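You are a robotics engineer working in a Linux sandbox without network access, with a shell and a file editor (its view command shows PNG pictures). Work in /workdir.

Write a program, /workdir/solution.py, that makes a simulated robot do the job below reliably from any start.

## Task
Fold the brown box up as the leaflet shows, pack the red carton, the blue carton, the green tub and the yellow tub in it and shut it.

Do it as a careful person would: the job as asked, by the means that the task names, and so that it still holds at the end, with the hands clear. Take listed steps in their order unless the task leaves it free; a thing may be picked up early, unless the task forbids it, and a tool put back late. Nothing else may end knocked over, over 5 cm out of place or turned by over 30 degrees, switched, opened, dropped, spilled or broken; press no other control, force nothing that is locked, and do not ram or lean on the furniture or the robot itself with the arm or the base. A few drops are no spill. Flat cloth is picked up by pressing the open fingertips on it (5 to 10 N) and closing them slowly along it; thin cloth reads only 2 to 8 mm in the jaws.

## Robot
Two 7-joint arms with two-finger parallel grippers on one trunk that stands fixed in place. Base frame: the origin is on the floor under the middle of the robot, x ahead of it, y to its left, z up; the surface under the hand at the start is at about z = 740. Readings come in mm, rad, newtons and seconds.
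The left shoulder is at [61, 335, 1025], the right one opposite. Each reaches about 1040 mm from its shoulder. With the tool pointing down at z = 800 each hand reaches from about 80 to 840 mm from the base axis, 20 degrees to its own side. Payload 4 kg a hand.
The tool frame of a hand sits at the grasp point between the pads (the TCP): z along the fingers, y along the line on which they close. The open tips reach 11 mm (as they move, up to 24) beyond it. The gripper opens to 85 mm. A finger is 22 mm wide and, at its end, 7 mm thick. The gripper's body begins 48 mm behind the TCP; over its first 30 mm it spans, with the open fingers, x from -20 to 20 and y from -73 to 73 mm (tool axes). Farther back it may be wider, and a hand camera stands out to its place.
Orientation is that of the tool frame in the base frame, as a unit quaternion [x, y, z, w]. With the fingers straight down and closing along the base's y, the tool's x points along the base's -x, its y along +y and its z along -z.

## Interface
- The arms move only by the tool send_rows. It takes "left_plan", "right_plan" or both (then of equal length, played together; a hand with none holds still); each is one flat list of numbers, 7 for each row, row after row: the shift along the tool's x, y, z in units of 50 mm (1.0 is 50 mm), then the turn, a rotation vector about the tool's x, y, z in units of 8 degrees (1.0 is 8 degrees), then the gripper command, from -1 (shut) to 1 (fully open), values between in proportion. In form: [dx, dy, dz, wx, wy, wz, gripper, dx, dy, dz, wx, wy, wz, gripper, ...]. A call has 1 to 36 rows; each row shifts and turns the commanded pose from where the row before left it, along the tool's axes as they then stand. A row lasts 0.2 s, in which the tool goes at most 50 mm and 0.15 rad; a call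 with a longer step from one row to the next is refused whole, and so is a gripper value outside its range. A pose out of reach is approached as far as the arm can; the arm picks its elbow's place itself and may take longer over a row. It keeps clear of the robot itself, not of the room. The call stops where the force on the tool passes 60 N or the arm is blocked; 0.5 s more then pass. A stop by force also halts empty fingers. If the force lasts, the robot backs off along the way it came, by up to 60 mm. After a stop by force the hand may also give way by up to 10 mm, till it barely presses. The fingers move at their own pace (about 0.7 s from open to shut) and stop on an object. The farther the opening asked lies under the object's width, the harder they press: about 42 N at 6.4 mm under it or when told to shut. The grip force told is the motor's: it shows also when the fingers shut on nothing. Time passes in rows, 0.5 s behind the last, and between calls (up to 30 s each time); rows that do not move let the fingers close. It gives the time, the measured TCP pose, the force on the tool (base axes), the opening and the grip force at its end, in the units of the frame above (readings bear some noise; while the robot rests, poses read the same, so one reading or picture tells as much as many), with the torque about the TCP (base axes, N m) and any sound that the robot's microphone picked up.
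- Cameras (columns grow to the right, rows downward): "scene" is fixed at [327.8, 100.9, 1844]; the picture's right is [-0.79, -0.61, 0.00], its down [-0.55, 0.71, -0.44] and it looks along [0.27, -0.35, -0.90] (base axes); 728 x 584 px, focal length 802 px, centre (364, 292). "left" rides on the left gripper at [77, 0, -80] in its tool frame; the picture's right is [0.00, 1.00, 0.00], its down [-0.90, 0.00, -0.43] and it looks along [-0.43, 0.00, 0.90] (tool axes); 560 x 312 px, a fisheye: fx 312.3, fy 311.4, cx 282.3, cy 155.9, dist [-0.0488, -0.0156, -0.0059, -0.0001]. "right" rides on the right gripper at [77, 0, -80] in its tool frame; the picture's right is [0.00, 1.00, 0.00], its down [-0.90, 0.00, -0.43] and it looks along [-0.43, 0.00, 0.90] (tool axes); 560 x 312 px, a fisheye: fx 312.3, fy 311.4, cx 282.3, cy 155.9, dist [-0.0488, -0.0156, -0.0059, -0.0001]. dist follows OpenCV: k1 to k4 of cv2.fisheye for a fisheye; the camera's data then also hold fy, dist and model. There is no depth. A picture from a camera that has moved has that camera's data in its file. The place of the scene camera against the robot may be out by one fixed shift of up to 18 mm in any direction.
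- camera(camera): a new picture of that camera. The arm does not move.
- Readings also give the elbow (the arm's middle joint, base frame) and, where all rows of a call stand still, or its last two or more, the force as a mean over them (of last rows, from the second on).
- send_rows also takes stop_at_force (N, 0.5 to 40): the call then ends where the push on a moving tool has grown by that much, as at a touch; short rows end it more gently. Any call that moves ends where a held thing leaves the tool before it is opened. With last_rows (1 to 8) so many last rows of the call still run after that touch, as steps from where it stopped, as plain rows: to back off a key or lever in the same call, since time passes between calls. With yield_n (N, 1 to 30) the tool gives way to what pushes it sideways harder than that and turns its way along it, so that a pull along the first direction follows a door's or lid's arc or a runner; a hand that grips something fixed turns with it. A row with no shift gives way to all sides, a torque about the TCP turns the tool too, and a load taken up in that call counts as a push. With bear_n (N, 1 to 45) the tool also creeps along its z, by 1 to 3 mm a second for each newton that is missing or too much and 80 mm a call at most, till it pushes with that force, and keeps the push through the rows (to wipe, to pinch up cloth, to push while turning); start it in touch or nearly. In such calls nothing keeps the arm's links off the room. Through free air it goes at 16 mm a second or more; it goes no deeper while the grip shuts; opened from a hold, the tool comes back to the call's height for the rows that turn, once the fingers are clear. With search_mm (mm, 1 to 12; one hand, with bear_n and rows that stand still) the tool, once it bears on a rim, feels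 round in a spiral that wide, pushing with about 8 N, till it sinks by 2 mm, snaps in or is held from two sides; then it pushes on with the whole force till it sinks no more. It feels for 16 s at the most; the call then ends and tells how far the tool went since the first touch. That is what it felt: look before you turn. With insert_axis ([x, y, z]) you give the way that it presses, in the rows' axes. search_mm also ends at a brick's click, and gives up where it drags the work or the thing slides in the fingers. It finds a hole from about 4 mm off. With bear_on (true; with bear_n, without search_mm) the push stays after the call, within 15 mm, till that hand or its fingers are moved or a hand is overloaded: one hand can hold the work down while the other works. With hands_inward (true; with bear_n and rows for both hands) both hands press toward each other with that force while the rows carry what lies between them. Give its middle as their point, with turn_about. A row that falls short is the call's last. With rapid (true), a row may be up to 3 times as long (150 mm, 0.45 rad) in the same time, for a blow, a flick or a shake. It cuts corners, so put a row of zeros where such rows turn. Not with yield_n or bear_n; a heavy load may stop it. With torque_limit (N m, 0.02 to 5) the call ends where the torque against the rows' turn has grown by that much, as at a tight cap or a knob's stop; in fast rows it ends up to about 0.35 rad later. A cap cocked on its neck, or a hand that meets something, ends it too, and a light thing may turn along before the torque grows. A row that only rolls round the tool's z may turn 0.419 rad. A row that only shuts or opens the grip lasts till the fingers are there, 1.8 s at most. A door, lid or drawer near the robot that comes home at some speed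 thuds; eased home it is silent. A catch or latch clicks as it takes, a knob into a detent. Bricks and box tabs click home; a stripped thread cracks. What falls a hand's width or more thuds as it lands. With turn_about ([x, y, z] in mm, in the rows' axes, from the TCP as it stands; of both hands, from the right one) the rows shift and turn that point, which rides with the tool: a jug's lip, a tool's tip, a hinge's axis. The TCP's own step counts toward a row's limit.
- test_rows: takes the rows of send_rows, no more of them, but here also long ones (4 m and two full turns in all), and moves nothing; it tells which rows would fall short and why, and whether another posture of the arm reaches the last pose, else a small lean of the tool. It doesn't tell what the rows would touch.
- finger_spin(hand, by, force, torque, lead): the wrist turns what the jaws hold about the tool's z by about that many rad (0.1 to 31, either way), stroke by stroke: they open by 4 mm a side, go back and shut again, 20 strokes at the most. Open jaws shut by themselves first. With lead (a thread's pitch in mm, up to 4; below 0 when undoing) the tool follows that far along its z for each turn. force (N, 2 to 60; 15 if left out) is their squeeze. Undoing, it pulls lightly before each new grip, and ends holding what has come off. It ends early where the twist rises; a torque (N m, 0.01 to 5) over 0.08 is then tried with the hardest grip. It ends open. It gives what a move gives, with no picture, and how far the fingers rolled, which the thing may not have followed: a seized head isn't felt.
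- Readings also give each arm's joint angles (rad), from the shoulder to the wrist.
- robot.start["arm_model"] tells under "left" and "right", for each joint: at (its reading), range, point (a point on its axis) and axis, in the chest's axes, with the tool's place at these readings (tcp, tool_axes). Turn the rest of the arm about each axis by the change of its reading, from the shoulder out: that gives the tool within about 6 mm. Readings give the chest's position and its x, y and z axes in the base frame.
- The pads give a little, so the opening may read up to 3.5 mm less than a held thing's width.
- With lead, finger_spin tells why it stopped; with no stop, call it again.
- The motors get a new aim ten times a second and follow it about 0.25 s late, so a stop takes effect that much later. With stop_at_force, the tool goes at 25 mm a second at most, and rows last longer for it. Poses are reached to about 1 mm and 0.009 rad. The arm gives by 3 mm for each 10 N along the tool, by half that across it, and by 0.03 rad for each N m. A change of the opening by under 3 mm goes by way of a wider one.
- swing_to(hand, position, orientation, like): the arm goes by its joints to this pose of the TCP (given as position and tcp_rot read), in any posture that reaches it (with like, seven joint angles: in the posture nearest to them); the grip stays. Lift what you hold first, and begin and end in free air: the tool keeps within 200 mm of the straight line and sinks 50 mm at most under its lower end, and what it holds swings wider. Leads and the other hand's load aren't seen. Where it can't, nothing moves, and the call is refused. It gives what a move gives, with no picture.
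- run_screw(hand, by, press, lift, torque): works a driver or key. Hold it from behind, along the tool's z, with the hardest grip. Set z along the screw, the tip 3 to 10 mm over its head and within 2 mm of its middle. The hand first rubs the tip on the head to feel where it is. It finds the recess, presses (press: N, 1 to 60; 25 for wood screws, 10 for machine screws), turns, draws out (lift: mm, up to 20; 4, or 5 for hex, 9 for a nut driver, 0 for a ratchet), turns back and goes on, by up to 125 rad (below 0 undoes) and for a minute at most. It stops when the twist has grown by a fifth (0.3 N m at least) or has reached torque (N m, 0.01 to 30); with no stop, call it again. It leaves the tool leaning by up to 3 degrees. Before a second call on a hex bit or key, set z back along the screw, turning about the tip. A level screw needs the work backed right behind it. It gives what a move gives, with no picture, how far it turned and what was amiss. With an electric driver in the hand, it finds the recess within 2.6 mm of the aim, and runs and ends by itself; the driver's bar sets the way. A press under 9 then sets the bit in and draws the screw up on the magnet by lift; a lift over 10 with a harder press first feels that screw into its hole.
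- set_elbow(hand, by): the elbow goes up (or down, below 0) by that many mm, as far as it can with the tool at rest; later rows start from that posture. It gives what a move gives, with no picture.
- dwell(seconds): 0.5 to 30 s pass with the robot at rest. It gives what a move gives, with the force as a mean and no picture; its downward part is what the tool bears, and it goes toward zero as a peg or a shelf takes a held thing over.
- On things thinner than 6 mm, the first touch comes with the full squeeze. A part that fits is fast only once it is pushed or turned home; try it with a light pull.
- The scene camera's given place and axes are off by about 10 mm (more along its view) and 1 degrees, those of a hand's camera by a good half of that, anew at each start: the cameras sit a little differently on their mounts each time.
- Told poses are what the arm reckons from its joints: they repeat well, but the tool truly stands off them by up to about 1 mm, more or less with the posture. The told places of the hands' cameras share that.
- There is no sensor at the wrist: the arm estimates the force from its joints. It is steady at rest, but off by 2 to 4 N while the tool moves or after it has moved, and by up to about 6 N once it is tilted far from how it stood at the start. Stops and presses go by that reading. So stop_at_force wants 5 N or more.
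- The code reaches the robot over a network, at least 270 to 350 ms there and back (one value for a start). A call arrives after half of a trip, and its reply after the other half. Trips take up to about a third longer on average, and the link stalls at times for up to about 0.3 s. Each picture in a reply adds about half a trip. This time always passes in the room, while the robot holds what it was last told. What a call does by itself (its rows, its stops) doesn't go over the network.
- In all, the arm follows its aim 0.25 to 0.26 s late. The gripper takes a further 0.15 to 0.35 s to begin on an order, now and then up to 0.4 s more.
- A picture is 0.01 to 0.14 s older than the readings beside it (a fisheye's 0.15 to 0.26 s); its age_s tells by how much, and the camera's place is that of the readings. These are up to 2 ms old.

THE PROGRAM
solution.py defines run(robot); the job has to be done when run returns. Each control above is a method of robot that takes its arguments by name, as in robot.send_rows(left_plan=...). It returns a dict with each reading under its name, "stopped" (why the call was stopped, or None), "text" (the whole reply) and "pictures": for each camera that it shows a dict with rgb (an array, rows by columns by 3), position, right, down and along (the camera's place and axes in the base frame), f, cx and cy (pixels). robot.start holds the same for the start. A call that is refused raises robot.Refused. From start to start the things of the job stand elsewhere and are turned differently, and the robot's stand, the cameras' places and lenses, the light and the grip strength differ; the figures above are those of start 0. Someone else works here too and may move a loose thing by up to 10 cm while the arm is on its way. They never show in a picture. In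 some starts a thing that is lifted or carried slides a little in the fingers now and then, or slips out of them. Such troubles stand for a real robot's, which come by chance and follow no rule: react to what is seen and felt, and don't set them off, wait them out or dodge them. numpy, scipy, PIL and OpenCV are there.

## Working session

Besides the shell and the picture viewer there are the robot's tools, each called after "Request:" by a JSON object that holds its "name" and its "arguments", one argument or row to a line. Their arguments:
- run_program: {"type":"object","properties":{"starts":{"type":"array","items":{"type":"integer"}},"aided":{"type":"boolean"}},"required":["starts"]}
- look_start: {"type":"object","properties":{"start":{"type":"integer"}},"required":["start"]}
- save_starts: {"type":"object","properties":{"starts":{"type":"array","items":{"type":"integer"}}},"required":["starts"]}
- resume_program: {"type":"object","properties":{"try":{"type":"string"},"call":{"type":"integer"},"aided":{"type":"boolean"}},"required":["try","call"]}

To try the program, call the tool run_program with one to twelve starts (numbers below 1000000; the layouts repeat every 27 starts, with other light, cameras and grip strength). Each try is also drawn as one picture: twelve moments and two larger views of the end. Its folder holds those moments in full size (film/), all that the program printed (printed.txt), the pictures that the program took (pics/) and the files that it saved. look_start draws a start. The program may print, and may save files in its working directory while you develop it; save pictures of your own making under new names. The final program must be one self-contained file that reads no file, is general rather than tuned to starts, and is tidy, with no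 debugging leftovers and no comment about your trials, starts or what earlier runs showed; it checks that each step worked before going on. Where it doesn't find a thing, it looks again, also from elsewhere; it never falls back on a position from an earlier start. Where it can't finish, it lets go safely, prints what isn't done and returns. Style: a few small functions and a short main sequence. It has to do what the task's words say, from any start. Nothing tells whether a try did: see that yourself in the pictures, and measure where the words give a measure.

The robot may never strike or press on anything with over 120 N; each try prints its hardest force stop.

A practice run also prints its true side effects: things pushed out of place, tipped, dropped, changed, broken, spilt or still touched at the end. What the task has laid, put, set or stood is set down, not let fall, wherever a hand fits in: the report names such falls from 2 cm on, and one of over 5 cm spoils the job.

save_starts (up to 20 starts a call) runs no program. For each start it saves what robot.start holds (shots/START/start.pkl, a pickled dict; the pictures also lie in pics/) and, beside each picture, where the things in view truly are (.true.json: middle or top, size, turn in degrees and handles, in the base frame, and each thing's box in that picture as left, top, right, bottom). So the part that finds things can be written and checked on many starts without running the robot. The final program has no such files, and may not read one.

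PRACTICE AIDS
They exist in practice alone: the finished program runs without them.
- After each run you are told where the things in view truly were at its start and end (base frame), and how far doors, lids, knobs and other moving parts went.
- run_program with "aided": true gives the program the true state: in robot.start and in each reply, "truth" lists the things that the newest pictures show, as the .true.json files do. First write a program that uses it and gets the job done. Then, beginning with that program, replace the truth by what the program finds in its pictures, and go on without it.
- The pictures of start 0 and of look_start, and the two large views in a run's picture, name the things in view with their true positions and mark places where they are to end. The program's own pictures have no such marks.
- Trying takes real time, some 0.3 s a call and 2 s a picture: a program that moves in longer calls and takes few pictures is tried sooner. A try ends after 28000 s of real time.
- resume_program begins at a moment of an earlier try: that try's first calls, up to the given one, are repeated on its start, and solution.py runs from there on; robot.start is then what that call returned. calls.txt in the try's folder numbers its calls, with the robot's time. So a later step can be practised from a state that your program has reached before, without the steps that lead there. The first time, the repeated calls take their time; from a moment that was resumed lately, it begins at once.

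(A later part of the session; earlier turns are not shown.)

```bash
cd /workdir; cat src/p1.py
```

```text
"""Folds a roll-end mailer box, packs two cartons and two tubs in it and shuts it.

Lengths are in mm and angles in degrees. The box frame has its origin on the table under the middle
of the box's floor, with u to the right, v toward the lid and w up.
"""
from collections import namedtuple
from contextlib import suppress
from itertools import product

import cv2
import numpy as np
from scipy.optimize import least_squares
from scipy.spatial.transform import Rotation

X, Y, Z = np.eye(3)
TABLE = 740.0
SIDE = {"left": -1, "right": 1}
OTHER = {"left": "right", "right": "left"}


class Snag(Exception):
    """A move or a check did not go as planned."""


class Short(Snag):
    """An arm did not reach its pose."""


class Slip(Snag):
    """What was between the fingers has left them."""


# ---------------------------------------------------------------- geometry

def vec(*values):
    return np.array(values, float)


def unit(v):
    return v / np.linalg.norm(v)


def sin(angle):
    return np.sin(np.radians(angle))


def cos(angle):
    return np.cos(np.radians(angle))


def wrap(angle):
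    return (angle + 180) % 360 - 180


def bearing(v):
    return np.degrees(np.arctan2(v[1], v[0]))


def level(angle):
    return vec(cos(angle), sin(angle), 0)


def turn(axis, angle):
    return cv2.Rodrigues(axis * np.radians(angle))[0]


def axes(z, x):
    """The rotation whose z axis is z and whose x axis is as near to x as can be."""
    z = unit(z)
    y = unit(np.cross(z, x))
    return np.column_stack([np.cross(y, z), y, z])


# ---------------------------------------------------------------- the box

Panel = namedtuple("Panel", "parent hinge outward rim tangent")


def panel(parent, hinge, outward, corners):
    """A panel of the flat blank, with points along its rim in the card's middle plane."""
    corners = np.array([(u, v, 1.5) for u, v in corners])
    if cv2.contourArea(corners[:, :2].astype(np.float32), True) < 0:
        corners = corners[::-1]
    rim, tangent = [], []
    for a, b in zip(corners, np.roll(corners, -1, 0)):
        count = max(1, round(np.linalg.norm(b - a) / 6))
        rim += [a] + [a + (b - a) * (i + 0.5) / count for i in range(count)]
        tangent += [0 * X] + [unit(b - a)] * count
    return Panel(parent, vec(*hinge, 1.5), vec(*outward, 0), np.array(rim), np.array(tangent))


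def blank_panels():
    def both(half):
        return half + [(-u, v) for u, v in half[::-1]]

    panels = {
        "floor": panel(None, (0, 0), (0, 1), both([(96.5, -81.5), (96.5, 81.5)])),
        "front": panel("floor", (0, -81.5), (0, -1), both([(97, -81.5), (97, -126.5)])),
        "top": panel("front", (0, -126.5), (0, -1), both([(93.5, -126.5), (93.5, -133.5)])),
        "inner": panel("top", (0, -133.5), (0, -1), both(
            [(93, -133.5), (91, -175.5), (71, -175.5), (69, -178.5), (38, -178.5), (36, -175.5)])),
        "back": panel("floor", (0, 81.5), (0, 1), both([(96, 81.5), (95, 126.5)])),
        "lid": panel("back", (0, 126.5), (0, 1), both([(92.5, 126.5), (92.5, 279.5)])),
        "flap": panel("lid", (0, 279.5), (0, 1), both([(87, 279.5), (76, 317)])),
    }
    for hand, s in SIDE.items():
        def add(name, parent, hinge, outward, corners):
            panels[f"{hand} {name}"] = panel(parent, (s * hinge[0], hinge[1]), (s * outward[0], outward[1]),
                                             [(s * u, v) for u, v in corners])

        side = f"{hand} side"
        add("side", "floor", (96.5, 0), (1, 0), [(96.5, -78), (141.5, -78), (141.5, 78), (96.5, 78)])
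        add("front ear", side, (0, -78), (0, -1), [(100, -78), (140, -78), (140, -116), (130, -136), (100, -136)])
        add("back ear", side, (0, 78), (0, 1), [(100, 78), (140, 78), (140, 111), (130, 131), (100, 131)])
        add("wing", "lid", (92.5, 0), (1, 0),
            [(92.5, 133), (102, 137), (114, 149), (129, 174), (129, 259), (92.5, 273)])
    return panels


PANELS = blank_panels()


class Box:
    """Where the box is and how far each of its creases is bent."""

    def __init__(self, x, y, yaw, **bends):
        self.state = {**dict.fromkeys(PANELS, 0.0), **bends, "x": x, "y": y, "yaw": yaw}

    def __getitem__(self, name):
        return self.state[name]

    def but(self, changes):
        return Box(**{**self.state, **changes})

    def way(self, u, v, w):
        return turn(Z, self["yaw"]) @ vec(u, v, w)

    def at(self, u, v, w):
        return vec(self["x"], self["y"], TABLE) + self.way(u, v, w)

    def local(self, point):
        return (point - self.at(0, 0, 0)) @ turn(Z, self["yaw"])

    def frames(self):
        """For each panel, the rotation and shift that take it from the flat blank to its place."""
        frames = {None: (turn(Z, self["yaw"]), self.at(0, 0, 0))}
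        for name, p in PANELS.items():
            rotation, shift = frames[p.parent]
            bent = rotation @ turn(vec(p.outward[1], -p.outward[0], 0), self[name])
            frames[name] = (bent, shift + (rotation - bent) @ p.hinge)
        return frames

    def rims(self):
        """All rim points, their tangents and the normals of their panels."""
        frames = self.frames()
        parts = [(p.rim @ frames[name][0].T + frames[name][1], p.tangent @ frames[name][0].T,
                  np.broadcast_to(frames[name][0][:, 2], p.rim.shape)) for name, p in PANELS.items()]
        return [np.concatenate(part) for part in zip(*parts)]


RIM_OWNER = np.concatenate([[name] * len(p.rim) for name, p in PANELS.items()])
RIM_SPLITS = np.cumsum([len(p.rim) for p in PANELS.values()])[:-1]


# ---------------------------------------------------------------- pictures

SHUT_FINGERS = np.array([(20, 312), (140, 245), (205, 245), (205, 190), (235, 172), (330, 172), (360, 190),
                         (360, 245), (425, 245), (545, 312)])


class Camera:
    """What is learnt about a camera: how it sits on its mount and how the table looks through it."""

    def __init__(self):
        self.mount = np.zeros(6)
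        self.tint = None


class View:
    """One picture, with its colours taken against the table's."""

    def __init__(self, camera, picture):
        self.camera, self.picture = camera, picture
        self.axes = np.column_stack([picture["right"], picture["down"], picture["along"]])
        log = np.log(cv2.GaussianBlur(picture["rgb"].astype(np.float32), (0, 0), 0.7) + 3)
        self.light = log[..., 2]
        self.free = np.ones(self.light.shape, np.uint8)
        if "dist" in picture:
            cv2.fillPoly(self.free, [SHUT_FINGERS], 0)
        tints = np.dstack([log[..., 1] - log[..., 2], log[..., 0] - log[..., 1]])
        bright = np.percentile(self.light, 75)
        if camera.tint is None:
            spots = self.sample(np.dstack([tints, self.light, self.free]), self.project(grid(420, 820, -750, 50)))
            spots = spots[spots[..., 3] > 0.99]
            camera.tint = np.median(spots[spots[:, 2] > np.percentile(spots[:, 2], 92) - 0.25, :2], 0)
        self.yellow, self.red = (tints - camera.tint).transpose(2, 0, 1).astype(np.float32)
        dark = ((self.light < bright - 0.75) & (self.yellow < 0.1)).astype(np.uint8)
        dark = cv2.dilate(cv2.erode(dark, np.ones((7, 7))), np.ones((13, 13)))
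        self.known = (self.free & (1 - dark)).astype(np.float32)
        self.card = np.clip(self.yellow / 0.22, 0, 1) * (self.yellow < 0.6) * (self.red > 0) * (self.red < 0.45)
        self.vote = np.clip(4 * self.card - 2, -1, 1) * self.known

    def project(self, points):
        p, mount = self.picture, self.camera.mount
        seen = ((points - p["position"]) @ self.axes - mount[:3]) @ turn(mount[3:], 1)
        flat, depth = seen[..., :2], seen[..., 2:]
        if "dist" not in p:
            return flat / depth * p["f"] + (p["cx"], p["cy"])
        radius = np.linalg.norm(flat, axis=-1, keepdims=True) + 1e-9
        angle = np.arctan2(radius, depth)
        bent = angle * np.polyval([*p["dist"][::-1], 1], np.minimum(angle, 1.2) ** 2)
        return flat / radius * bent * (p["f"], p["fy"]) + (p["cx"], p["cy"])

    @staticmethod
    def sample(image, pixels):
        return cv2.remap(image.astype(np.float32), pixels.astype(np.float32), None, cv2.INTER_LINEAR)


def grid(x0, x1, y0, y1, z=TABLE, step=4):
    xs, ys = np.meshgrid(np.arange(x0, x1, step), np.arange(y0, y1, step), indexing="ij")
    return np.dstack([xs, ys, np.full(xs.shape, z)]).astype(float)


# ---------------------------------------------------------------- finding the box

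def silhouette(view, box):
    """The box as the view would show it, and the pixels of its rims on both faces of the card."""
    points, _, normals = box.rims()
    faces = view.project(np.stack([points + 1.5 * normals, points - 1.5 * normals]))
    mask = np.zeros(view.light.shape, np.uint8)
    for face in faces:
        for polygon in np.split(np.round(face * 8).astype(np.int32), RIM_SPLITS):
            cv2.fillPoly(mask, [polygon], 1, shift=3)
    return mask, faces


def overlap(views, box):
    return sum(float((view.vote * silhouette(view, box)[0]).sum()) for view in views)


def outline_edges(view, box, reach):
    """Follows the box's outline through the view and seeks the card's edge up to reach pixels from it.

    Gives the rim points that were matched, their face, the edge's pixel and normal, and how many were tried.
    """
    points, tangents, normals = box.rims()
    mask, faces = silhouette(view, box)
    middle = faces.mean(0)
    along = view.project(points + tangents) - middle
    along /= np.linalg.norm(along, axis=1, keepdims=True) + 1e-9
    out = along[:, ::-1] * (1, -1)
    out *= np.sign(((view.project(points + np.cross(tangents, normals)) - middle) * out).sum(1, keepdims=True))
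    upper = ((faces[0] - faces[1]) * out).sum(1) > 0
    pixels = np.where(upper[:, None], faces[0], faces[1])

    def probe(image, offsets, chosen=slice(None), sideways=0):
        return view.sample(image, (pixels + sideways * along)[chosen, None] + out[chosen, None] * offsets[:, None])

    chosen = np.flatnonzero(tangents.any(1) & (probe(mask, vec(2.5, 4, 6)).max(1) < 0.1)
                            & (probe(mask, vec(-2, -4)).min(1) > 0.9) & (probe(view.known, vec(-4, 4)).min(1) > 0.99))
    if not len(chosen):
        return chosen, chosen, pixels[chosen], out[chosen], 0
    offsets = np.arange(-reach - 4, reach + 4.1, 0.5)
    card, light, known = (np.mean([probe(image, offsets, chosen, k) for k in (-1.5, 0, 1.5)], 0)
                          for image in (view.card, np.exp(view.light), view.known))
    count = len(offsets) - 16
    step = sum(card[:, 8 - k:8 - k + count] - card[:, 8 + k:8 + k + count] for k in (4, 6, 8)) / 3
    step *= (known[:, :count] > 0.99) & (known[:, 16:] > 0.99)
    slope = np.abs(light[:, 9:9 + count] - light[:, 7:7 + count]) / light.max(1, keepdims=True)
    score = np.clip(step, 0, 0.7) * (0.05 + slope) * (1 - 0.3 * np.abs(offsets[8:-8]) / reach)
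    best = score.argmax(1)
    weight = score ** 4 * (np.abs(np.arange(count) - best[:, None]) <= 2) + 1e-30
    offset = weight @ offsets[8:-8] / weight.sum(1)
    good = step[np.arange(len(best)), best] > 0.35
    found = chosen[good]
    return found, np.where(upper[found], 1.5, -1.5), pixels[found] + out[found] * offset[good, None], out[found], len(chosen)


def fit_box(views, box, bends=(), cameras=(), reaches=(14, 8, 4, 3)):
    """Lays the box's outline onto the card's edges by moving it, the named bends and the cameras' mounts.

    Gives the box and the share of its visible outline that then lies on an edge.
    """
    names = ["x", "y", "yaw", *bends]
    prior = np.concatenate([[box[name] for name in names]] + [camera.mount for camera in cameras])
    spread = np.concatenate([[6, 6, 3], [10] * len(bends)] + [[3, 3, 3, 0.5, 0.5, 0.5]] * len(cameras))

    def unpack(values):
        for camera, mount in zip(cameras, values[len(names):].reshape(-1, 6)):
            camera.mount = mount
        return box.but(dict(zip(names, values)))

    def misses(values):
        points, _, normals = unpack(values).rims()
        parts = [((view.project(points[i] + face[:, None] * normals[i]) - pixels) * out).sum(1)
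                 for view, (i, face, pixels, out, _) in zip(views, edges)]
        return np.concatenate(parts + [(values - prior) / spread])

    values = prior.copy()
    for reach in reaches:
        edges = [outline_edges(view, unpack(values), reach) for view in views]
        values = least_squares(misses, values, loss="cauchy", f_scale=reach / 4, x_scale=spread, max_nfev=12).x
    hits = (np.abs(misses(values)[:-len(values)]) < 2).sum()
    return unpack(values), hits / max(sum(e[4] for e in edges), 30)


def find_blank(views):
    """Searches the whole table for the flat blank."""
    places = grid(100, 1050, -800, 300)
    votes = sum(view.sample(view.vote, view.project(places)) for view in views)
    best = (-np.inf,)
    for yaw in range(-180, 180, 4):
        points = Box(0, 0, yaw).rims()[0]
        inside = np.zeros((181, 181), np.uint8)
        for polygon in np.split(np.round(points[:, 1::-1] / 4 + 90).astype(np.int32), RIM_SPLITS):
            cv2.fillPoly(inside, [polygon], 1)
        template = 2.0 * inside - cv2.dilate(inside, np.ones((11, 11)))
        scores = cv2.filter2D(np.clip(votes, -1, 1), -1, template, borderType=cv2.BORDER_CONSTANT)
        cell = np.unravel_index(scores.argmax(), scores.shape)
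        best = max(best, (scores[cell], *places[cell][:2], yaw))
    return Box(*best[1:])


def chase(views, box):
    """Shifts and turns the box, in ever smaller steps, until it covers the most card."""
    best = overlap(views, box)
    for step in (32, 16, 8, 4):
        for _ in range(12):
            moves = [box.but({name: box[name] + k * size}) for k in (-1, 1)
                     for name, size in (("x", step), ("y", step), ("yaw", step / 3))]
            scores = [overlap(views, moved) for moved in moves]
            if max(scores) <= best:
                break
            best, box = max(scores), moves[np.argmax(scores)]
    return box


def scan_bend(views, box, name):
    """The bend of one crease that best explains the views; of equally good ones, the nearest to the expected."""
    angles = box[name] + np.arange(-16, 17, 4) if name in ("back", "lid") else np.arange(-60 * ("ear" in name), 121, 4.0)
    scores = [overlap(views, box.but({name: a})) - 2 * abs(a - box[name]) for a in angles]
    return angles[np.argmax(scores)]


def flute_bend(view, box, name, low, high):
    """The bend of a panel that stands before other card, told by the flutes in its cut edge; 0 if none show."""
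    rim = PANELS[name].rim
    edge = rim[np.abs(rim[:, 0]) == np.abs(rim[:, 0]).max()]
    line = np.array([(edge[0, 0], v, 1.5) for v in np.arange(edge[:, 1].min() + 6, edge[:, 1].max() - 2)])
    scores = {0: 0.045}
    for angle in range(low, high + 1, 3):
        rotation, shift = box.but({name: angle}).frames()[name]
        pixels = view.project((line + Z * vec(-1.5, 0, 1.5)[:, None, None]) @ rotation.T + shift)
        light = view.sample(view.light, pixels)
        ripple = np.abs(light - cv2.blur(light, (9, 1))) * view.sample(view.free, pixels)
        scores[angle] = max(np.median(ripple, 1).max(), scores.get(angle, 0))
    return max(scores, key=scores.get)


def table_edge(views):
    """The x of the table's near edge."""
    places = grid(180, 520, -600, 40)
    votes = 0
    for view in views:
        plain = (np.abs(view.red) < 0.08) & (np.abs(view.yellow) < 0.1) & (view.known > 0)
        other = (view.card < 0.5) & ~plain
        votes += view.sample((1.0 * plain - 2.0 * other) * view.free, view.project(places)).sum(1)
    return places[np.cumsum(votes).argmin(), 0, 0]


# ---------------------------------------------------------------- finding the things to pack

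Item = namedtuple("Item", "name centre yaw miss")
SLOTS = {"red carton": (-40, 31), "blue carton": (40, 31), "green tub": (-43, -28), "yellow tub": (43, -28)}


def colour_strength(view, name):
    red, yellow = view.red, view.yellow
    lit = view.light + yellow + red > np.percentile(view.light, 75) - 0.9
    return {"red carton": (red - np.abs(yellow)) * lit,
            "blue carton": -yellow - red / 2,
            "green tub": -red + 2 * np.minimum(yellow, 0),
            "yellow tub": yellow - 0.3 - 3 * np.maximum(np.abs(red - 0.1) - 0.2, 0)}[name]


def item_points(name, centre, yaw):
    """Points that span an item's coloured part: a whole carton, or a tub's lid."""
    if "carton" in name:
        points = [(x, y, z) for x in (-35, 0, 35) for y in (-25, 0, 25) for z in (0, 33)]
    else:
        points = [(27 * cos(a), 27 * sin(a), z) for a in range(0, 360, 15) for z in (24, 33)]
    return centre + np.array(points) @ turn(Z, yaw).T


def spot_item(view, name, edge, floor=TABLE):
    """Finds an item on the table in one view, or gives None; miss tells how badly its shape fits, in mm."""
    strength = colour_strength(view, name)
    places = grid(edge + 10, 950, -900, 260, floor + 28, 3)
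    amount = cv2.blur(view.sample(np.clip(strength - 0.25, 0, 0.3), view.project(places)), (27, 27))
    if amount.max() < 0.005:
        return None
    guess = places[np.unravel_index(cv2.blur(amount, (9, 9)).argmax(), amount.shape)]
    middle = view.project(guess)
    scale = np.linalg.norm(view.project(guess + view.axes[:, 0]) - middle)
    pixels = np.indices(strength.shape)[::-1].transpose(1, 2, 0)
    distance = np.linalg.norm(pixels - middle, axis=2) / scale
    mask = (strength > max(0.13, 0.36 * np.percentile(strength[distance < 45], 97))) & (distance < 75)
    _, labels = cv2.connectedComponents(cv2.dilate(mask.astype(np.uint8), np.ones((3, 3))))
    sizes = np.bincount(labels[mask & (distance < 45)], minlength=1)
    pixels = pixels[mask & np.isin(labels, np.flatnonzero(sizes > 0.08 * sizes.sum()))]
    if not len(pixels):
        return None
    ways = np.array([level(a)[:2] for a in range(0, 360, 10)]).T
    extent = (pixels @ ways).max(0)

    def misses(q):
        return ((view.project(item_points(name, vec(q[0], q[1], floor), q[2])) @ ways).max(0) - extent) / scale

    fit = min((least_squares(misses, [*guess[:2], yaw], loss="soft_l1", max_nfev=20)
               for yaw in ((0, 45, 90, 135) if "carton" in name else (0,))), key=lambda f: f.cost)
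    return Item(name, vec(*fit.x[:2], floor), fit.x[2], np.sqrt(np.mean(fit.fun ** 2)))
```

```bash
cd /workdir; cat src/p2.py
```

```text
# ---------------------------------------------------------------- the arms

Stop = namedtuple("Stop", "position rotation width step", defaults=(0, 46))
CAMERA = vec(77, 0, -80)


def fingertip(point, rotation, width=0, step=46):
    """The stop that puts the middle of the fingers' ends at a point."""
    beyond = np.interp(width, [20, 40, 60, 72, 85], [23.6, 21.9, 18.4, 15, 10.3])
    return Stop(point - beyond * rotation[:, 2], rotation, width, step)


def shoulder(hand):
    return vec(60, -335 * SIDE[hand], 1025)


def radial(hand, point):
    return unit((point - shoulder(hand)) * (1, 1, 0))


def stretch(hand, stop):
    """How far the wrist is from the shoulder; the arm works well from 280 to 712."""
    return np.linalg.norm(stop.position - 310 * stop.rotation[:, 2] - shoulder(hand))


def twist(hand, stop):
    """How far the wrist is rolled from having the camera on its far side."""
    return wrap(bearing(stop.rotation[:, 0]) - bearing(radial(hand, stop.position)))


def leaned(hand, point, camera_side, down=-Z, toward=None, limit=706):
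    """A hand's rotation for work at a point, with the fingers leaning away no more than the reach demands."""
    toward = radial(hand, point) if toward is None else toward
    for angle in range(0, 50, 2):
        rotation = axes(down * cos(angle) + toward * sin(angle), camera_side)
        if all(stretch(hand, fingertip(point + up * Z, rotation)) < limit for up in (0, 70)):
            break
    return rotation


def viewpoint(hand, target, camera_side, distance, tilt=0):
    """The stop from which a hand's camera has the target in the part of its picture that the fingers leave free."""
    down = -Z * cos(tilt) - camera_side * sin(tilt)
    for angle in range(0, 60, 3):
        rotation = axes(down * cos(angle) + radial(hand, target) * sin(angle), camera_side)
        stop = Stop(target - rotation @ (distance * vec(-sin(14), 0, cos(14)) + CAMERA), rotation)
        if stretch(hand, stop) < 690:
            break
    return stop


class Arms:
    """Moves the hands through lists of stops and raises Snag where they do not get there."""

    def __init__(self, robot):
        self.robot, self.reading, self.clicks = robot, robot.start, 0
        self.aim = {hand: Stop(None, None, 85) for hand in SIDE}

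    def call(self, control, **arguments):
        try:
            self.reading = {**self.reading, **getattr(self.robot, control)(**arguments)}
        except self.robot.Refused as refusal:
            raise Snag(f"{control} was refused: {refusal}")
        self.clicks += self.reading["text"].partition("heard:")[2].split("\n")[0].count("click")
        return self.reading

    def here(self, hand):
        return Stop(vec(*self.reading[f"{hand}_position"]),
                    Rotation.from_quat(self.reading[f"{hand}_tcp_rot"]).as_matrix(), self.aim[hand].width)

    def shifted(self, hand, shift, **changes):
        here = self.here(hand)
        return here._replace(position=here.position + shift, **changes)

    def force(self, hand):
        return vec(*self.reading[f"{hand}_force"])

    def opening(self, hand):
        return self.reading[f"{hand}_grip_width"]

    def rows(self, ways):
        rows = {hand: [] for hand in ways}
        for k in range(max(map(len, ways.values()))):
            legs = {}
            for hand, way in ways.items():
                start, end = self.aim[hand], way[min(k, len(way) - 1)]
                legs[hand] = (start, end, Rotation.from_matrix(start.rotation.T @ end.rotation).as_rotvec(True))
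                self.aim[hand] = end
            count = int(np.ceil(max(max(np.linalg.norm(end.position - start.position) / end.step,
                                        np.linalg.norm(spin) / 8, 0.5) for start, end, spin in legs.values()) - 1e-6))
            for hand, (start, end, spin) in legs.items():
                for i in range(count):
                    shift = (end.position - start.position) @ start.rotation @ turn(spin, i / count)
                    rows[hand].append([*shift / count / 50, *spin / count / 8, end.width / 42.5 - 1])
        return rows

    def move(self, ways, loaded=False, **options):
        """Plays the ways of one or both hands together. A loaded hand goes on from its aim, not from where it is.

        Tells whether a touch that was asked for ended the move.
        """
        if not loaded:
            self.aim.update({hand: self.here(hand) for hand in ways})
        rows = self.rows(ways)
        for i in range(0, max(map(len, rows.values())), 36):
            plans = {f"{hand}_plan": np.ravel(part[i:i + 36]).tolist() for hand, part in rows.items()}
            reading = self.call("send_rows", **plans, **options)
            stopped, short = reading["stopped"], "out of reach" in reading["text"]
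            if stopped or short:
                self.aim = {hand: self.here(hand) for hand in SIDE}
                if stopped and "as much as was asked" in stopped:
                    return True
                if not stopped:
                    raise Short("a pose was out of reach")
                raise (Slip if "left the tool" in stopped else Snag)(stopped)
        return False

    def travel(self, hand, stop):
        """Goes to a stop through free air, rolling the wrist the way round that it can go."""
        here = self.here(hand)
        start, end = twist(hand, here), twist(hand, stop)
        way = [stop, stop]
        if abs(end - start) > 120:
            middle = (here.position + stop.position) / 2
            side = level(bearing(radial(hand, middle)) + (start + end) / 2)
            way.insert(0, Stop(middle, axes(here.rotation[:, 2] + stop.rotation[:, 2], side), stop.width))
        self.move({hand: way})

    def swing(self, hand, stop):
        """Goes to a stop by the joints and ends with the elbow up and the wrist unwound."""
        s = SIDE[hand]
        like = np.radians([s * bearing(radial(hand, stop.position)), 25, 0, 88, 0, 66, s * twist(hand, stop)])
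        self.call("swing_to", hand=hand, position=stop.position.tolist(), like=like.tolist(),
                  orientation=Rotation.from_matrix(stop.rotation).as_quat().tolist())

    def bear(self, hand, force, shift=0 * Z):
        """Presses straight down, and goes on pressing after the call."""
        rotation = self.here(hand).rotation
        row = [*(shift @ rotation / 300).tolist(), 0, 0, 0, -1]
        reading = self.call("send_rows", **{f"{hand}_plan": row * 6}, bear_n=force, bear_on=True,
                            insert_axis=(-rotation[2]).tolist())
        return not reading["stopped"] and self.force(hand)[2] > 0.6 * force


# ---------------------------------------------------------------- looking and holding

LID_RESTS = [{"back": back, "lid": lid} for back, lid in ((0, 0), (26, 15), (47, 38), (87, 90))]


class Job:
    """The robot and all that is known about the table."""

    def __init__(self, robot):
        self.arms = Arms(robot)
        self.cameras = {hand: Camera() for hand in SIDE}
        self.box = self.edge = self.holding = None
        self.relief = dict.fromkeys(SIDE, 0 * Z)
        self.items = {}

    def see(self, hand):
        return View(self.cameras[hand], self.arms.call("camera", camera=hand)["pictures"][hand])

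    def look(self, hand, target, distance, camera_side=None, tilt=0):
        """A picture of a target, from as near to the best viewpoint as the arm gets."""
        side = -SIDE[hand] * Y if camera_side is None else camera_side
        with suppress(Short):
            self.arms.travel(hand, viewpoint(hand, target, side, distance, tilt))
        return self.see(hand)

    def sweep(self):
        """Pictures of the whole table, from right to left."""
        return [self.look("right", vec(580, y, TABLE), 470) for y in (-690, -460, -230, 0)]


def home(hand):
    return Stop(vec(480, -130 - 370 * SIDE[hand], 1020), axes(-Z, -SIDE[hand] * Y))


def measure(job, view, *bends, reach=14):
    """Brings the box's place and the named bends up to date from one view."""
    box = job.box
    for name in bends:
        box = box.but({name: scan_bend([view], box, name)})
    box, share = fit_box([view], box, bends, reaches=(reach, 8, 4, 3))
    if share < 0.5:
        raise Snag("the box is not where it was")
    job.box = box


def survey(job):
    """Looks at the whole box from above and finds it again, also if it was moved or its lid has swung."""
    swings = LID_RESTS if job.box["flap"] > 20 else []
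    for distance in (400, 480, 340):
        view = job.look("right", job.box.at(-30, 70, 0), distance)
        guesses = [chase([view], job.box.but(swing)) for swing in [{}] + swings]
        job.box = max(guesses, key=lambda guess: overlap([view], guess))
        with suppress(Snag):
            return measure(job, view, *(("back", "lid") if swings else ()))
    raise Snag("the box was not found")


def calibrate(job, hand):
    """Learns how a hand's camera sits on its mount, from three sides of the flat blank."""
    s, middle, camera = SIDE[hand], job.box.at(0, 70, 0), job.cameras[hand]
    views = [job.look(hand, middle, distance, side) for distance, side in ((390, -s * Y), (330, X), (270, s * Y))]
    mount = camera.mount
    job.box, share = fit_box(views, chase(views, job.box), cameras=[camera], reaches=(24, 14, 8, 4, 3))
    if share < 0.75:
        camera.mount = mount
        raise Snag(f"the {hand} camera's views of the blank disagree")


def rest(job, hand):
    """Takes a hand up and out to its own side of the box."""
    arms, box, s = job.arms, job.box, SIDE[hand]
    clear = TABLE + (230 if box["back"] > 15 else 120)
    point = box.at(s * 260, 40, clear - TABLE)
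    if arms.here(hand).position[2] < clear - 20:
        arms.move({hand: [arms.shifted(hand, (clear - arms.here(hand).position[2]) * Z)]})
    if s * box.local(arms.here(hand).position)[0] < 220:
        arms.travel(hand, fingertip(point, leaned(hand, point, box.way(s, 0, 0))))


def lift_off(job, hand):
    """Ends a press without dragging the card."""
    first = job.arms.shifted(hand, 30 * Z - job.relief[hand], step=7)
    job.relief[hand] = 0 * Z
    job.arms.move({hand: [first, first._replace(position=first.position + 70 * Z, step=46)]})


def let_go(job):
    if job.holding:
        hand, job.holding = job.holding[0], None
        lift_off(job, hand)
        rest(job, hand)


def hold(job, hand, u, v, force):
    """Holds the card down on the table with one hand's shut fingers, out of the other hand's way."""
    arms, box, s = job.arms, job.box, SIDE[hand]
    if job.holding == (hand, u, v) and arms.force(hand)[2] > 0.5 * force:
        return
    let_go(job)
    rest(job, OTHER[hand])
    rotation = leaned(hand, box.at(u, v, 0), box.way(s, 0, 0), box.way(-s * sin(20), 0, -cos(20)), limit=696)
    for push in (force, 0.8 * force, 0.65 * force):
        arms.travel(hand, fingertip(box.at(u, v, 95), rotation))
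        arms.move({hand: [fingertip(box.at(u, v, 14), rotation)]})
        arms.move({hand: [arms.shifted(hand, -16 * Z, step=2.5)]}, stop_at_force=6)
        job.holding = (hand, u, v)
        if arms.bear(hand, push):
            job.relief[hand] = arms.force(hand) * (0.55, 0.55, 0)
            if arms.bear(hand, push, job.relief[hand]):
                return
        job.holding = None
        lift_off(job, hand)
    raise Snag("the card could not be held down")


def stand_back(job):
    """Frees both hands from whatever they are at and takes them home."""
    arms, job.holding = job.arms, None
    for hand in sorted(SIDE, key=lambda h: -arms.here(h).position[2]):
        width = min(85, arms.opening(hand) + 14) if arms.opening(hand) > 1.5 else 0
        rise = max(0, TABLE + 190 - arms.here(hand).position[2])
        way = [arms.shifted(hand, 0 * Z, width=width), arms.shifted(hand, min(rise, 30) * Z, width=width, step=8),
               arms.shifted(hand, rise * Z, width=width, step=25)]
        job.relief[hand] = 0 * Z
        for action in (lambda: arms.move({hand: way}), lambda: arms.swing(hand, home(hand)),
                       lambda: arms.move({hand: [home(hand)]})):
            try:
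                action()
            except Snag as snag:
                print(f"standing back with the {hand} hand: {snag}")


def attempt(job, step, *arguments, tries=4):
    """Runs a step, which checks its own result; after a snag it stands back, finds the box again and repeats."""
    for count in range(tries):
        try:
            if count:
                stand_back(job)
                if job.box:
                    survey(job)
            return step(job, *arguments)
        except Snag as snag:
            print(f"{step.__name__} {' '.join(arguments)}: {snag}")
    raise Snag(f"{step.__name__} {' '.join(arguments)} failed {tries} times")
```

```bash
cd /workdir; sed -n 1,330p src/p3.py
```

```text
# ---------------------------------------------------------------- making room

DRAG_POINTS = [((-120, 101), (120, 101)), ((-120, -103), (120, 101)), ((-120, 101), (120, -103)),
               ((-120, -103), (-111, 235)), ((120, -103), (111, 235))]
Grip = namedtuple("Grip", "stop size lack")


def take_stock(job):
    """Finds the blank, the table's edge and the things to pack."""
    job.box = None
    views = job.sweep()
    job.box = find_blank(views)
    calibrate(job, "right")
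    job.edge = table_edge(views)
    note_items(job, views)


def note_items(job, views):
    for name in SLOTS:
        seen = [item for item in (spot_item(view, name, job.edge) for view in views) if item]
        if seen:
            job.items[name] = min(seen, key=lambda item: item.miss)


def workplace(job):
    """Where both arms reach every crease, with the box's floor on the table."""
    return job.box.but({"x": max(job.edge + 122, 455), "y": -150, "yaw": -89})


def part_way(box, goal, share, turn_share=None):
    """The blank on its way to a goal, turning about its middle."""
    turned = box.but({"yaw": box["yaw"] + (turn_share or share) * wrap(goal["yaw"] - box["yaw"])})
    shift = (1 - share) * box.at(0, 70, 0) + share * goal.at(0, 70, 0) - turned.at(0, 70, 0)
    return turned.but({"x": box["x"] + shift[0], "y": box["y"] + shift[1]})


def next_place(box, goal):
    """Where one drag takes the blank; it makes its big turns further from the table's left end."""
    spin = abs(wrap(goal["yaw"] - box["yaw"]))
    goal = goal.but({"y": goal["y"] - 60 * (spin > 45)})
    distance = np.linalg.norm(goal.at(0, 70, 0) - box.at(0, 70, 0))
    return part_way(box, goal, 170 / max(distance, 170), 42 / max(spin, 42))


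def swept(job):
    """Points that the blank's rims pass on their way to the workplace."""
    places, goal = [job.box], workplace(job)
    for _ in range(7):
        places.append(next_place(places[-1], goal))
    rims = [place.rims()[0] for place in places]
    return np.concatenate([a + (b - a) * k for a, b in zip(rims, rims[1:]) for k in (0.25, 0.5, 0.75, 1)])


def distance_to(points, centre):
    return np.linalg.norm((points - centre)[:, :2], axis=1).min()


def in_the_way(job, item):
    start = distance_to(job.box.rims()[0], item.centre)
    return (workplace(job).local(item.centre)[0] < 235
            or distance_to(swept(job), item.centre) < min(55, start - 4))


def free_spot(job, name):
    """A place on the right for an item, in easy reach and clear of the blank and of the others."""
    passed, goal = swept(job), workplace(job)
    others = np.array([item.centre for item in job.items.values() if item.name != name] + [0 * Z])

    def cost(spot):
        lacks = (115 - distance_to(others, spot), 80 - distance_to(passed, spot), 280 - goal.local(spot)[0],
                 np.linalg.norm((spot - shoulder("right"))[:2]) - 670)
        return np.linalg.norm(spot - goal.at(280, 0, 0)) + 20 * np.maximum(lacks, 0).sum()

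    return min(grid(max(job.edge + 90, 460), 720, -760, -400, step=20).reshape(-1, 3), key=cost)


def close_look(job, name):
    """Finds an item from right above it; where it is gone, searches the table for it."""
    for count in range(5):
        if name in job.items:
            guess = job.items[name]
            side = grip_on(job, guess).stop.rotation[:, 0] * (1, 1, 0)
            view = job.look("right", guess.centre + 33 * Z, 210 + 40 * count, unit(side))
            item = spot_item(view, name, job.edge, floor_under(job, guess.centre))
            if item and item.miss < 3 + count and np.linalg.norm(item.centre - guess.centre) < 30:
                job.items[name] = item
                return item
            if item:
                job.items[name] = item
                continue
        note_items(job, job.sweep())
    raise Snag(f"the {name} was not found")


def floor_under(job, point):
    u, v, _ = job.box.local(point)
    return TABLE + 3 * (abs(u) < 96 and abs(v) < 82)


def gap_to(item, points):
    """How far the nearest of some points is from an item, seen from above."""
    offsets = np.abs((points - item.centre) @ turn(Z, item.yaw))[:, :2]
    if "tub" in item.name:
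        return np.linalg.norm(offsets, axis=1).min() - 27
    return (offsets - (35, 25)).max(1).min()


def room_around(job, item, side, width):
    """How far the open hand over an item keeps from the other items and from the parts of the box that stand up."""
    frame = axes(Z, side)
    fingers = item.centre + np.array([(x, k * (width / 2 + y), 0) for x in (-13, 0, 13) for y in (0, 12)
                                      for k in (-1, 1)]) @ frame.T
    gaps = [gap_to(other, fingers) for other in job.items.values() if other.name != item.name]
    x, y, z = ((job.box.rims()[0] - item.centre) @ frame).T
    to_fingers = np.maximum(np.abs(x) - 13, np.abs(y) - width / 2 - 9)
    to_body = np.maximum(np.abs(x - 40) - 67, np.abs(y) - 77)
    return min(12, *gaps, *to_fingers[z > 10], *to_body[z > 60])


def grip_on(job, item, lengthwise=True):
    """The best open-fingered stop on an item, the item's width between the fingers and how much room or reach lacks."""
    choices = []
    if "tub" in item.name:
        grips = [(heading, 54) for heading in range(0, 360, 15)]
    else:
        grips = [(item.yaw + k * 90, 70 if k % 2 else 50) for k in range(4) if lengthwise or k % 2 == 0]
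    for (heading, size), slack in product(grips, (22, 11)):
        side, width = level(heading), min(size + slack, 85)
        rotation = leaned("right", item.centre + 10 * Z, side, toward=side)
        stop = Stop(item.centre + (32 - 8 * rotation[2, 0]) * Z, rotation, width)
        gap = room_around(job, item, side, width)
        lack = (max(0, 3 - gap) + max(0, abs(twist("right", stop)) - 140)
                + max(0, stretch("right", stop._replace(position=stop.position + 75 * Z)) - 710))
        cost = (abs(twist("right", stop) + 20) + 25 * (12 - gap) + 2 * (size - 50) + 150 * rotation[2, 0]
                + 16 * (22 - slack) + 30 * lack)
        choices.append((cost, Grip(stop, size, lack)))
    return min(choices, key=lambda choice: choice[0])[1]


def pick_up(job, item, lengthwise=True):
    """Grips an item and gives the stop at which it did so."""
    arms = job.arms
    grip, size, _ = grip_on(job, item, lengthwise)
    arms.travel("right", grip._replace(position=grip.position + 75 * Z))
    arms.move({"right": [grip._replace(position=grip.position + 24 * Z)]})
    if arms.move({"right": [grip._replace(step=5)]}, stop_at_force=12):
        raise Snag(f"a finger landed on something at the {item.name}")
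    arms.move({"right": [grip._replace(width=30)] * 2})
    if not size - 6 < arms.opening("right") < size + 4:
        raise Snag(f"the {item.name} is not square in the fingers")
    return grip._replace(width=30)


def headroom(job, item, start, end):
    """The z at which an item is carried along a line to clear all below it, also if it slides in the fingers."""
    others = [item_points(*other[:3]) for other in job.items.values() if other.name != item.name]
    points = np.concatenate([job.box.rims()[0], *others])
    near = np.linalg.norm(points[:, None, :2] - np.linspace(start, end, 60)[:, :2], axis=2).min(1) < 55
    return points[near, 2].max(initial=TABLE + 3) + 29


def take_along(job, item, held, rotation, points):
    """Carries a gripped item from point to point and lowers it on the last; tells whether it got down."""
    arms, way = job.arms, [job.arms.here("right")]
    for start, end in zip(points, points[1:]):
        z = headroom(job, item, start, end)
        way += [Stop(vec(*start[:2], z) + held, way[-1].rotation, 30, 14), Stop(vec(*end[:2], z) + held, rotation, 30, 36)]
    try:
        arms.move({"right": way[1:]})
        arms.move({"right": [Stop(points[-1] + held - Z, rotation, 30, 5)]}, stop_at_force=9)
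    finally:
        below = arms.here("right").position - held
        job.items[item.name] = item._replace(centre=vec(*below[:2], TABLE))
    return below[2] < points[-1][2] + 24


def carry(job, item, grip, spot, camera_side, via=()):
    """Sets a gripped item down on a spot; if something is in the way there, it goes back to where it was."""
    arms, held, points = job.arms, grip.position - item.centre, [item.centre, *via, spot]
    rotation = turn(Z, bearing(camera_side) - bearing(grip.rotation[:, 0])) @ grip.rotation
    width = arms.opening("right") + 12
    arrived = take_along(job, item, held, rotation, points)
    if not arrived:
        take_along(job, item, held, grip.rotation, points[::-1])
    arms.move({"right": [arms.shifted("right", 0 * Z, width=width)] * 2
                        + [arms.shifted("right", up * Z, width=width, step=step) for up, step in ((40, 15), (100, 46))]})
    if not arrived:
        raise Snag(f"the {item.name} met something on its way down")


def move_aside(job, item):
    spot = free_spot(job, item.name)
    carry(job, item, pick_up(job, item), spot, radial("right", spot))
    return close_look(job, item.name)


def put_aside(job, name):
    item = close_look(job, name)
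    if in_the_way(job, item) and in_the_way(job, move_aside(job, item)):
        raise Snag(f"the {name} is still in the way")


def drag(job, target):
    """Slides the blank toward a place under one fingertip of each hand; on small panels far apart they also turn it."""
    arms = job.arms
    places = [part_way(job.box, target, k) for k in np.linspace(0, 1.1, 7)]

    def track(point):
        return [place.at(*point, 0) for place in places]

    def farthest(hand, point):
        return max(track(point), key=lambda spot: np.linalg.norm(spot - shoulder(hand)))

    def merit(pair):
        excess = [np.linalg.norm((farthest(hand, point) - shoulder(hand))[:2]) - 780 for hand, point in zip(SIDE, pair)]
        overhang = [job.edge + 15 - spot[0] for point in pair for spot in track(point)]
        return unit(track(pair[0])[3] - track(pair[1])[3])[1] - max(0, *excess) / 200 - max(0, *overhang) / 20

    ways = {}
    for hand, point in zip(SIDE, max((pair[::k] for pair in DRAG_POINTS for k in (1, -1)), key=merit)):
        far = farthest(hand, point)
        rotation = leaned(hand, far, radial(hand, far), -Z * cos(6) + radial(hand, far) * sin(6), limit=700)
        spots = [spot + 11 * rotation[:, 0] for spot in track(point)]
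        ways[hand] = ([fingertip(spots[0] + w * Z, rotation, 0, step) for w, step in ((70, 46), (12, 30), (-6, 5))]
                      + [fingertip(spot - 6 * Z, rotation, 0, 11) for spot in spots + spots[-1:]]
                      + [fingertip(spots[-1] + w * Z, rotation, 0, step) for w, step in ((8, 6), (80, 46))])
    for hand in ("right", "left"):
        arms.travel(hand, ways[hand][0])
    arms.move(ways)
    arms.travel("left", home("left")._replace(rotation=axes(-Z, X)))


def place_blank(job):
    for _ in range(12):
        survey(job)
        box, goal = job.box, workplace(job)
        if abs(box["x"] - goal["x"]) < 9 and abs(box["y"] - goal["y"]) < 15 and abs(wrap(box["yaw"] - goal["yaw"])) < 4:
            return job.arms.travel("right", home("right"))
        drag(job, next_place(box, goal))
    raise Snag("the blank does not follow the fingers")


# ---------------------------------------------------------------- folding

def crease(job, hand, name, along, length, top, deep=0, wait=3):
    """Bends a panel that lies on the table over to top degrees, so that it stays about half that far.

    The finger's side bites the panel's cut edge and lifts it, goes under the gap that stays and folds it over.
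    """
    box, p = job.box, PANELS[name]
    hinge = box.at(*(p.hinge + along * np.abs(np.cross(p.outward, Z)))[:2], 0)
    out = box.way(*p.outward)
    rotation = leaned(hand, hinge + (length + 18) * out, out, toward=box.way(0, 1, 0), limit=710)

    def at(r, w, step=46):
        return fingertip(hinge + r * out + (w - 1.8 + 5 * abs(rotation[2, 1])) * Z + 11 * rotation[:, 0], rotation, 0, step)

    def arc(angle, step):
        r = length - 12
        return at(r * cos(angle) + 1.5 * sin(angle), 1.5 + r * sin(angle) - 1.5 * cos(angle), step)

    job.arms.travel(hand, at(length + 6, 70))
    job.arms.move({hand: [at(length + 6, 7, 25)]})
    way = [at(length + 6, 0, 2.5)] * 2
    if box[name] < 15:
        way += [at(length - 13, 0, 3)] * 3 + [at((length - 13) * cos(a), length * sin(a), 2.5) for a in (8, 16, 24, 32)]
        way += [at(length + 3, length * sin(32), 8), at(length + 6, 2, 10)]
    way += [at((length - 8) * cos(a), length * sin(a) - 9, 5) for a in (20, 35, 50, 65, 80)]
    way += [arc(a, 6) for a in [*range(95, top, 15), top]]
    way += [way[-1]._replace(position=way[-1].position - deep * Z, step=4)] * wait
    way += [arc(a, 14) for a in range(top - 20, 89, -20)] + [at(25, length - 12, 14), at(30, 75, 14)]
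    job.arms.move({hand: way})


def fold_side(job, hand):
    s, name = SIDE[hand], f"{hand} side"
    parts = (name, f"{hand} front ear", f"{hand} back ear")
    hold(job, OTHER[hand], -s * 45, 0, 42)
    measure(job, job.look(hand, job.box.at(s * 105, 20, 0), 270), *parts)
    for _ in range(3):
        crease(job, hand, name, 0, 45, 170, 12, 15)
        job.box = job.box.but(dict(zip(parts, (91, -42, -42))))
        measure(job, job.look(hand, job.box.at(s * 105, 20, 0), 270), *parts)
        if job.box[name] > 86:
            return
    raise Snag(f"the {name} stands at {job.box[name]:.0f} degrees")


def sweep_ear(job, hand, end):
    """Swings an ear in with one finger and pinches it against its side; end is 1 at the back, -1 in front.

    The finger rises on the way, so that the ear's corner does not catch in the creases below it.
    """
    box, s = job.box, SIDE[hand]
    rotation = axes(-Z, box.way(0, 1, 0))

    def at(u, v, w, step=46, width=60):
        return Stop(box.at(s * u, end * v, w + 18.4), rotation, width, step)

    def arc(angle, w, step):
        off = 1.5 + 6.5 * abs(cos(angle)) + 11 * abs(sin(angle))
        return at(133 - 37 * sin(angle) + off * cos(angle), 78 + 37 * cos(angle) + off * sin(angle), w, step)

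    job.arms.travel(hand, arc(-65, 70, 46))
    rising = [arc(a, w, 12) for a, w in ((-40, 10), (-15, 10), (10, 12), (35, 17), (60, 21), (85, 26))]
    job.arms.move({hand: [arc(-65, 10, 20), *rising, at(95, 82, 30, 9)]
                         + [at(89, 55, 15, 9)] * 2 + [at(89, 55, 15, 9, 21 if end > 0 else 24)] * 2})
    job.arms.call("dwell", seconds=0.5)
    job.arms.move({hand: [at(89, 55, 15)] * 2 + [at(89, 80, 15, 10), at(89, 102, 15, 12), at(89, 102, 70)]})


def fold_ears(job, hand):
    s = SIDE[hand]
    hold(job, OTHER[hand], *((-45, 0) if s > 0 else (25, 45)), 42)
    ears = {f"{hand} back ear": 1, f"{hand} front ear": -1}
    for _ in range(8):
        view = job.look(hand, job.box.at(s * 80, 0, 30), 260)
        measure(job, view)
        job.box = job.box.but({name: flute_bend(view, job.box, name, -60, 102) for name in ears})
        loose = [name for name in ears if job.box[name] < 72]
        if not loose:
            return
        sweep_ear(job, hand, ears[loose[0]])
        job.box = job.box.but({loose[0]: 85, f"{hand} side": 90})
    raise Snag("an ear does not stay in")


def raise_front(job):
```

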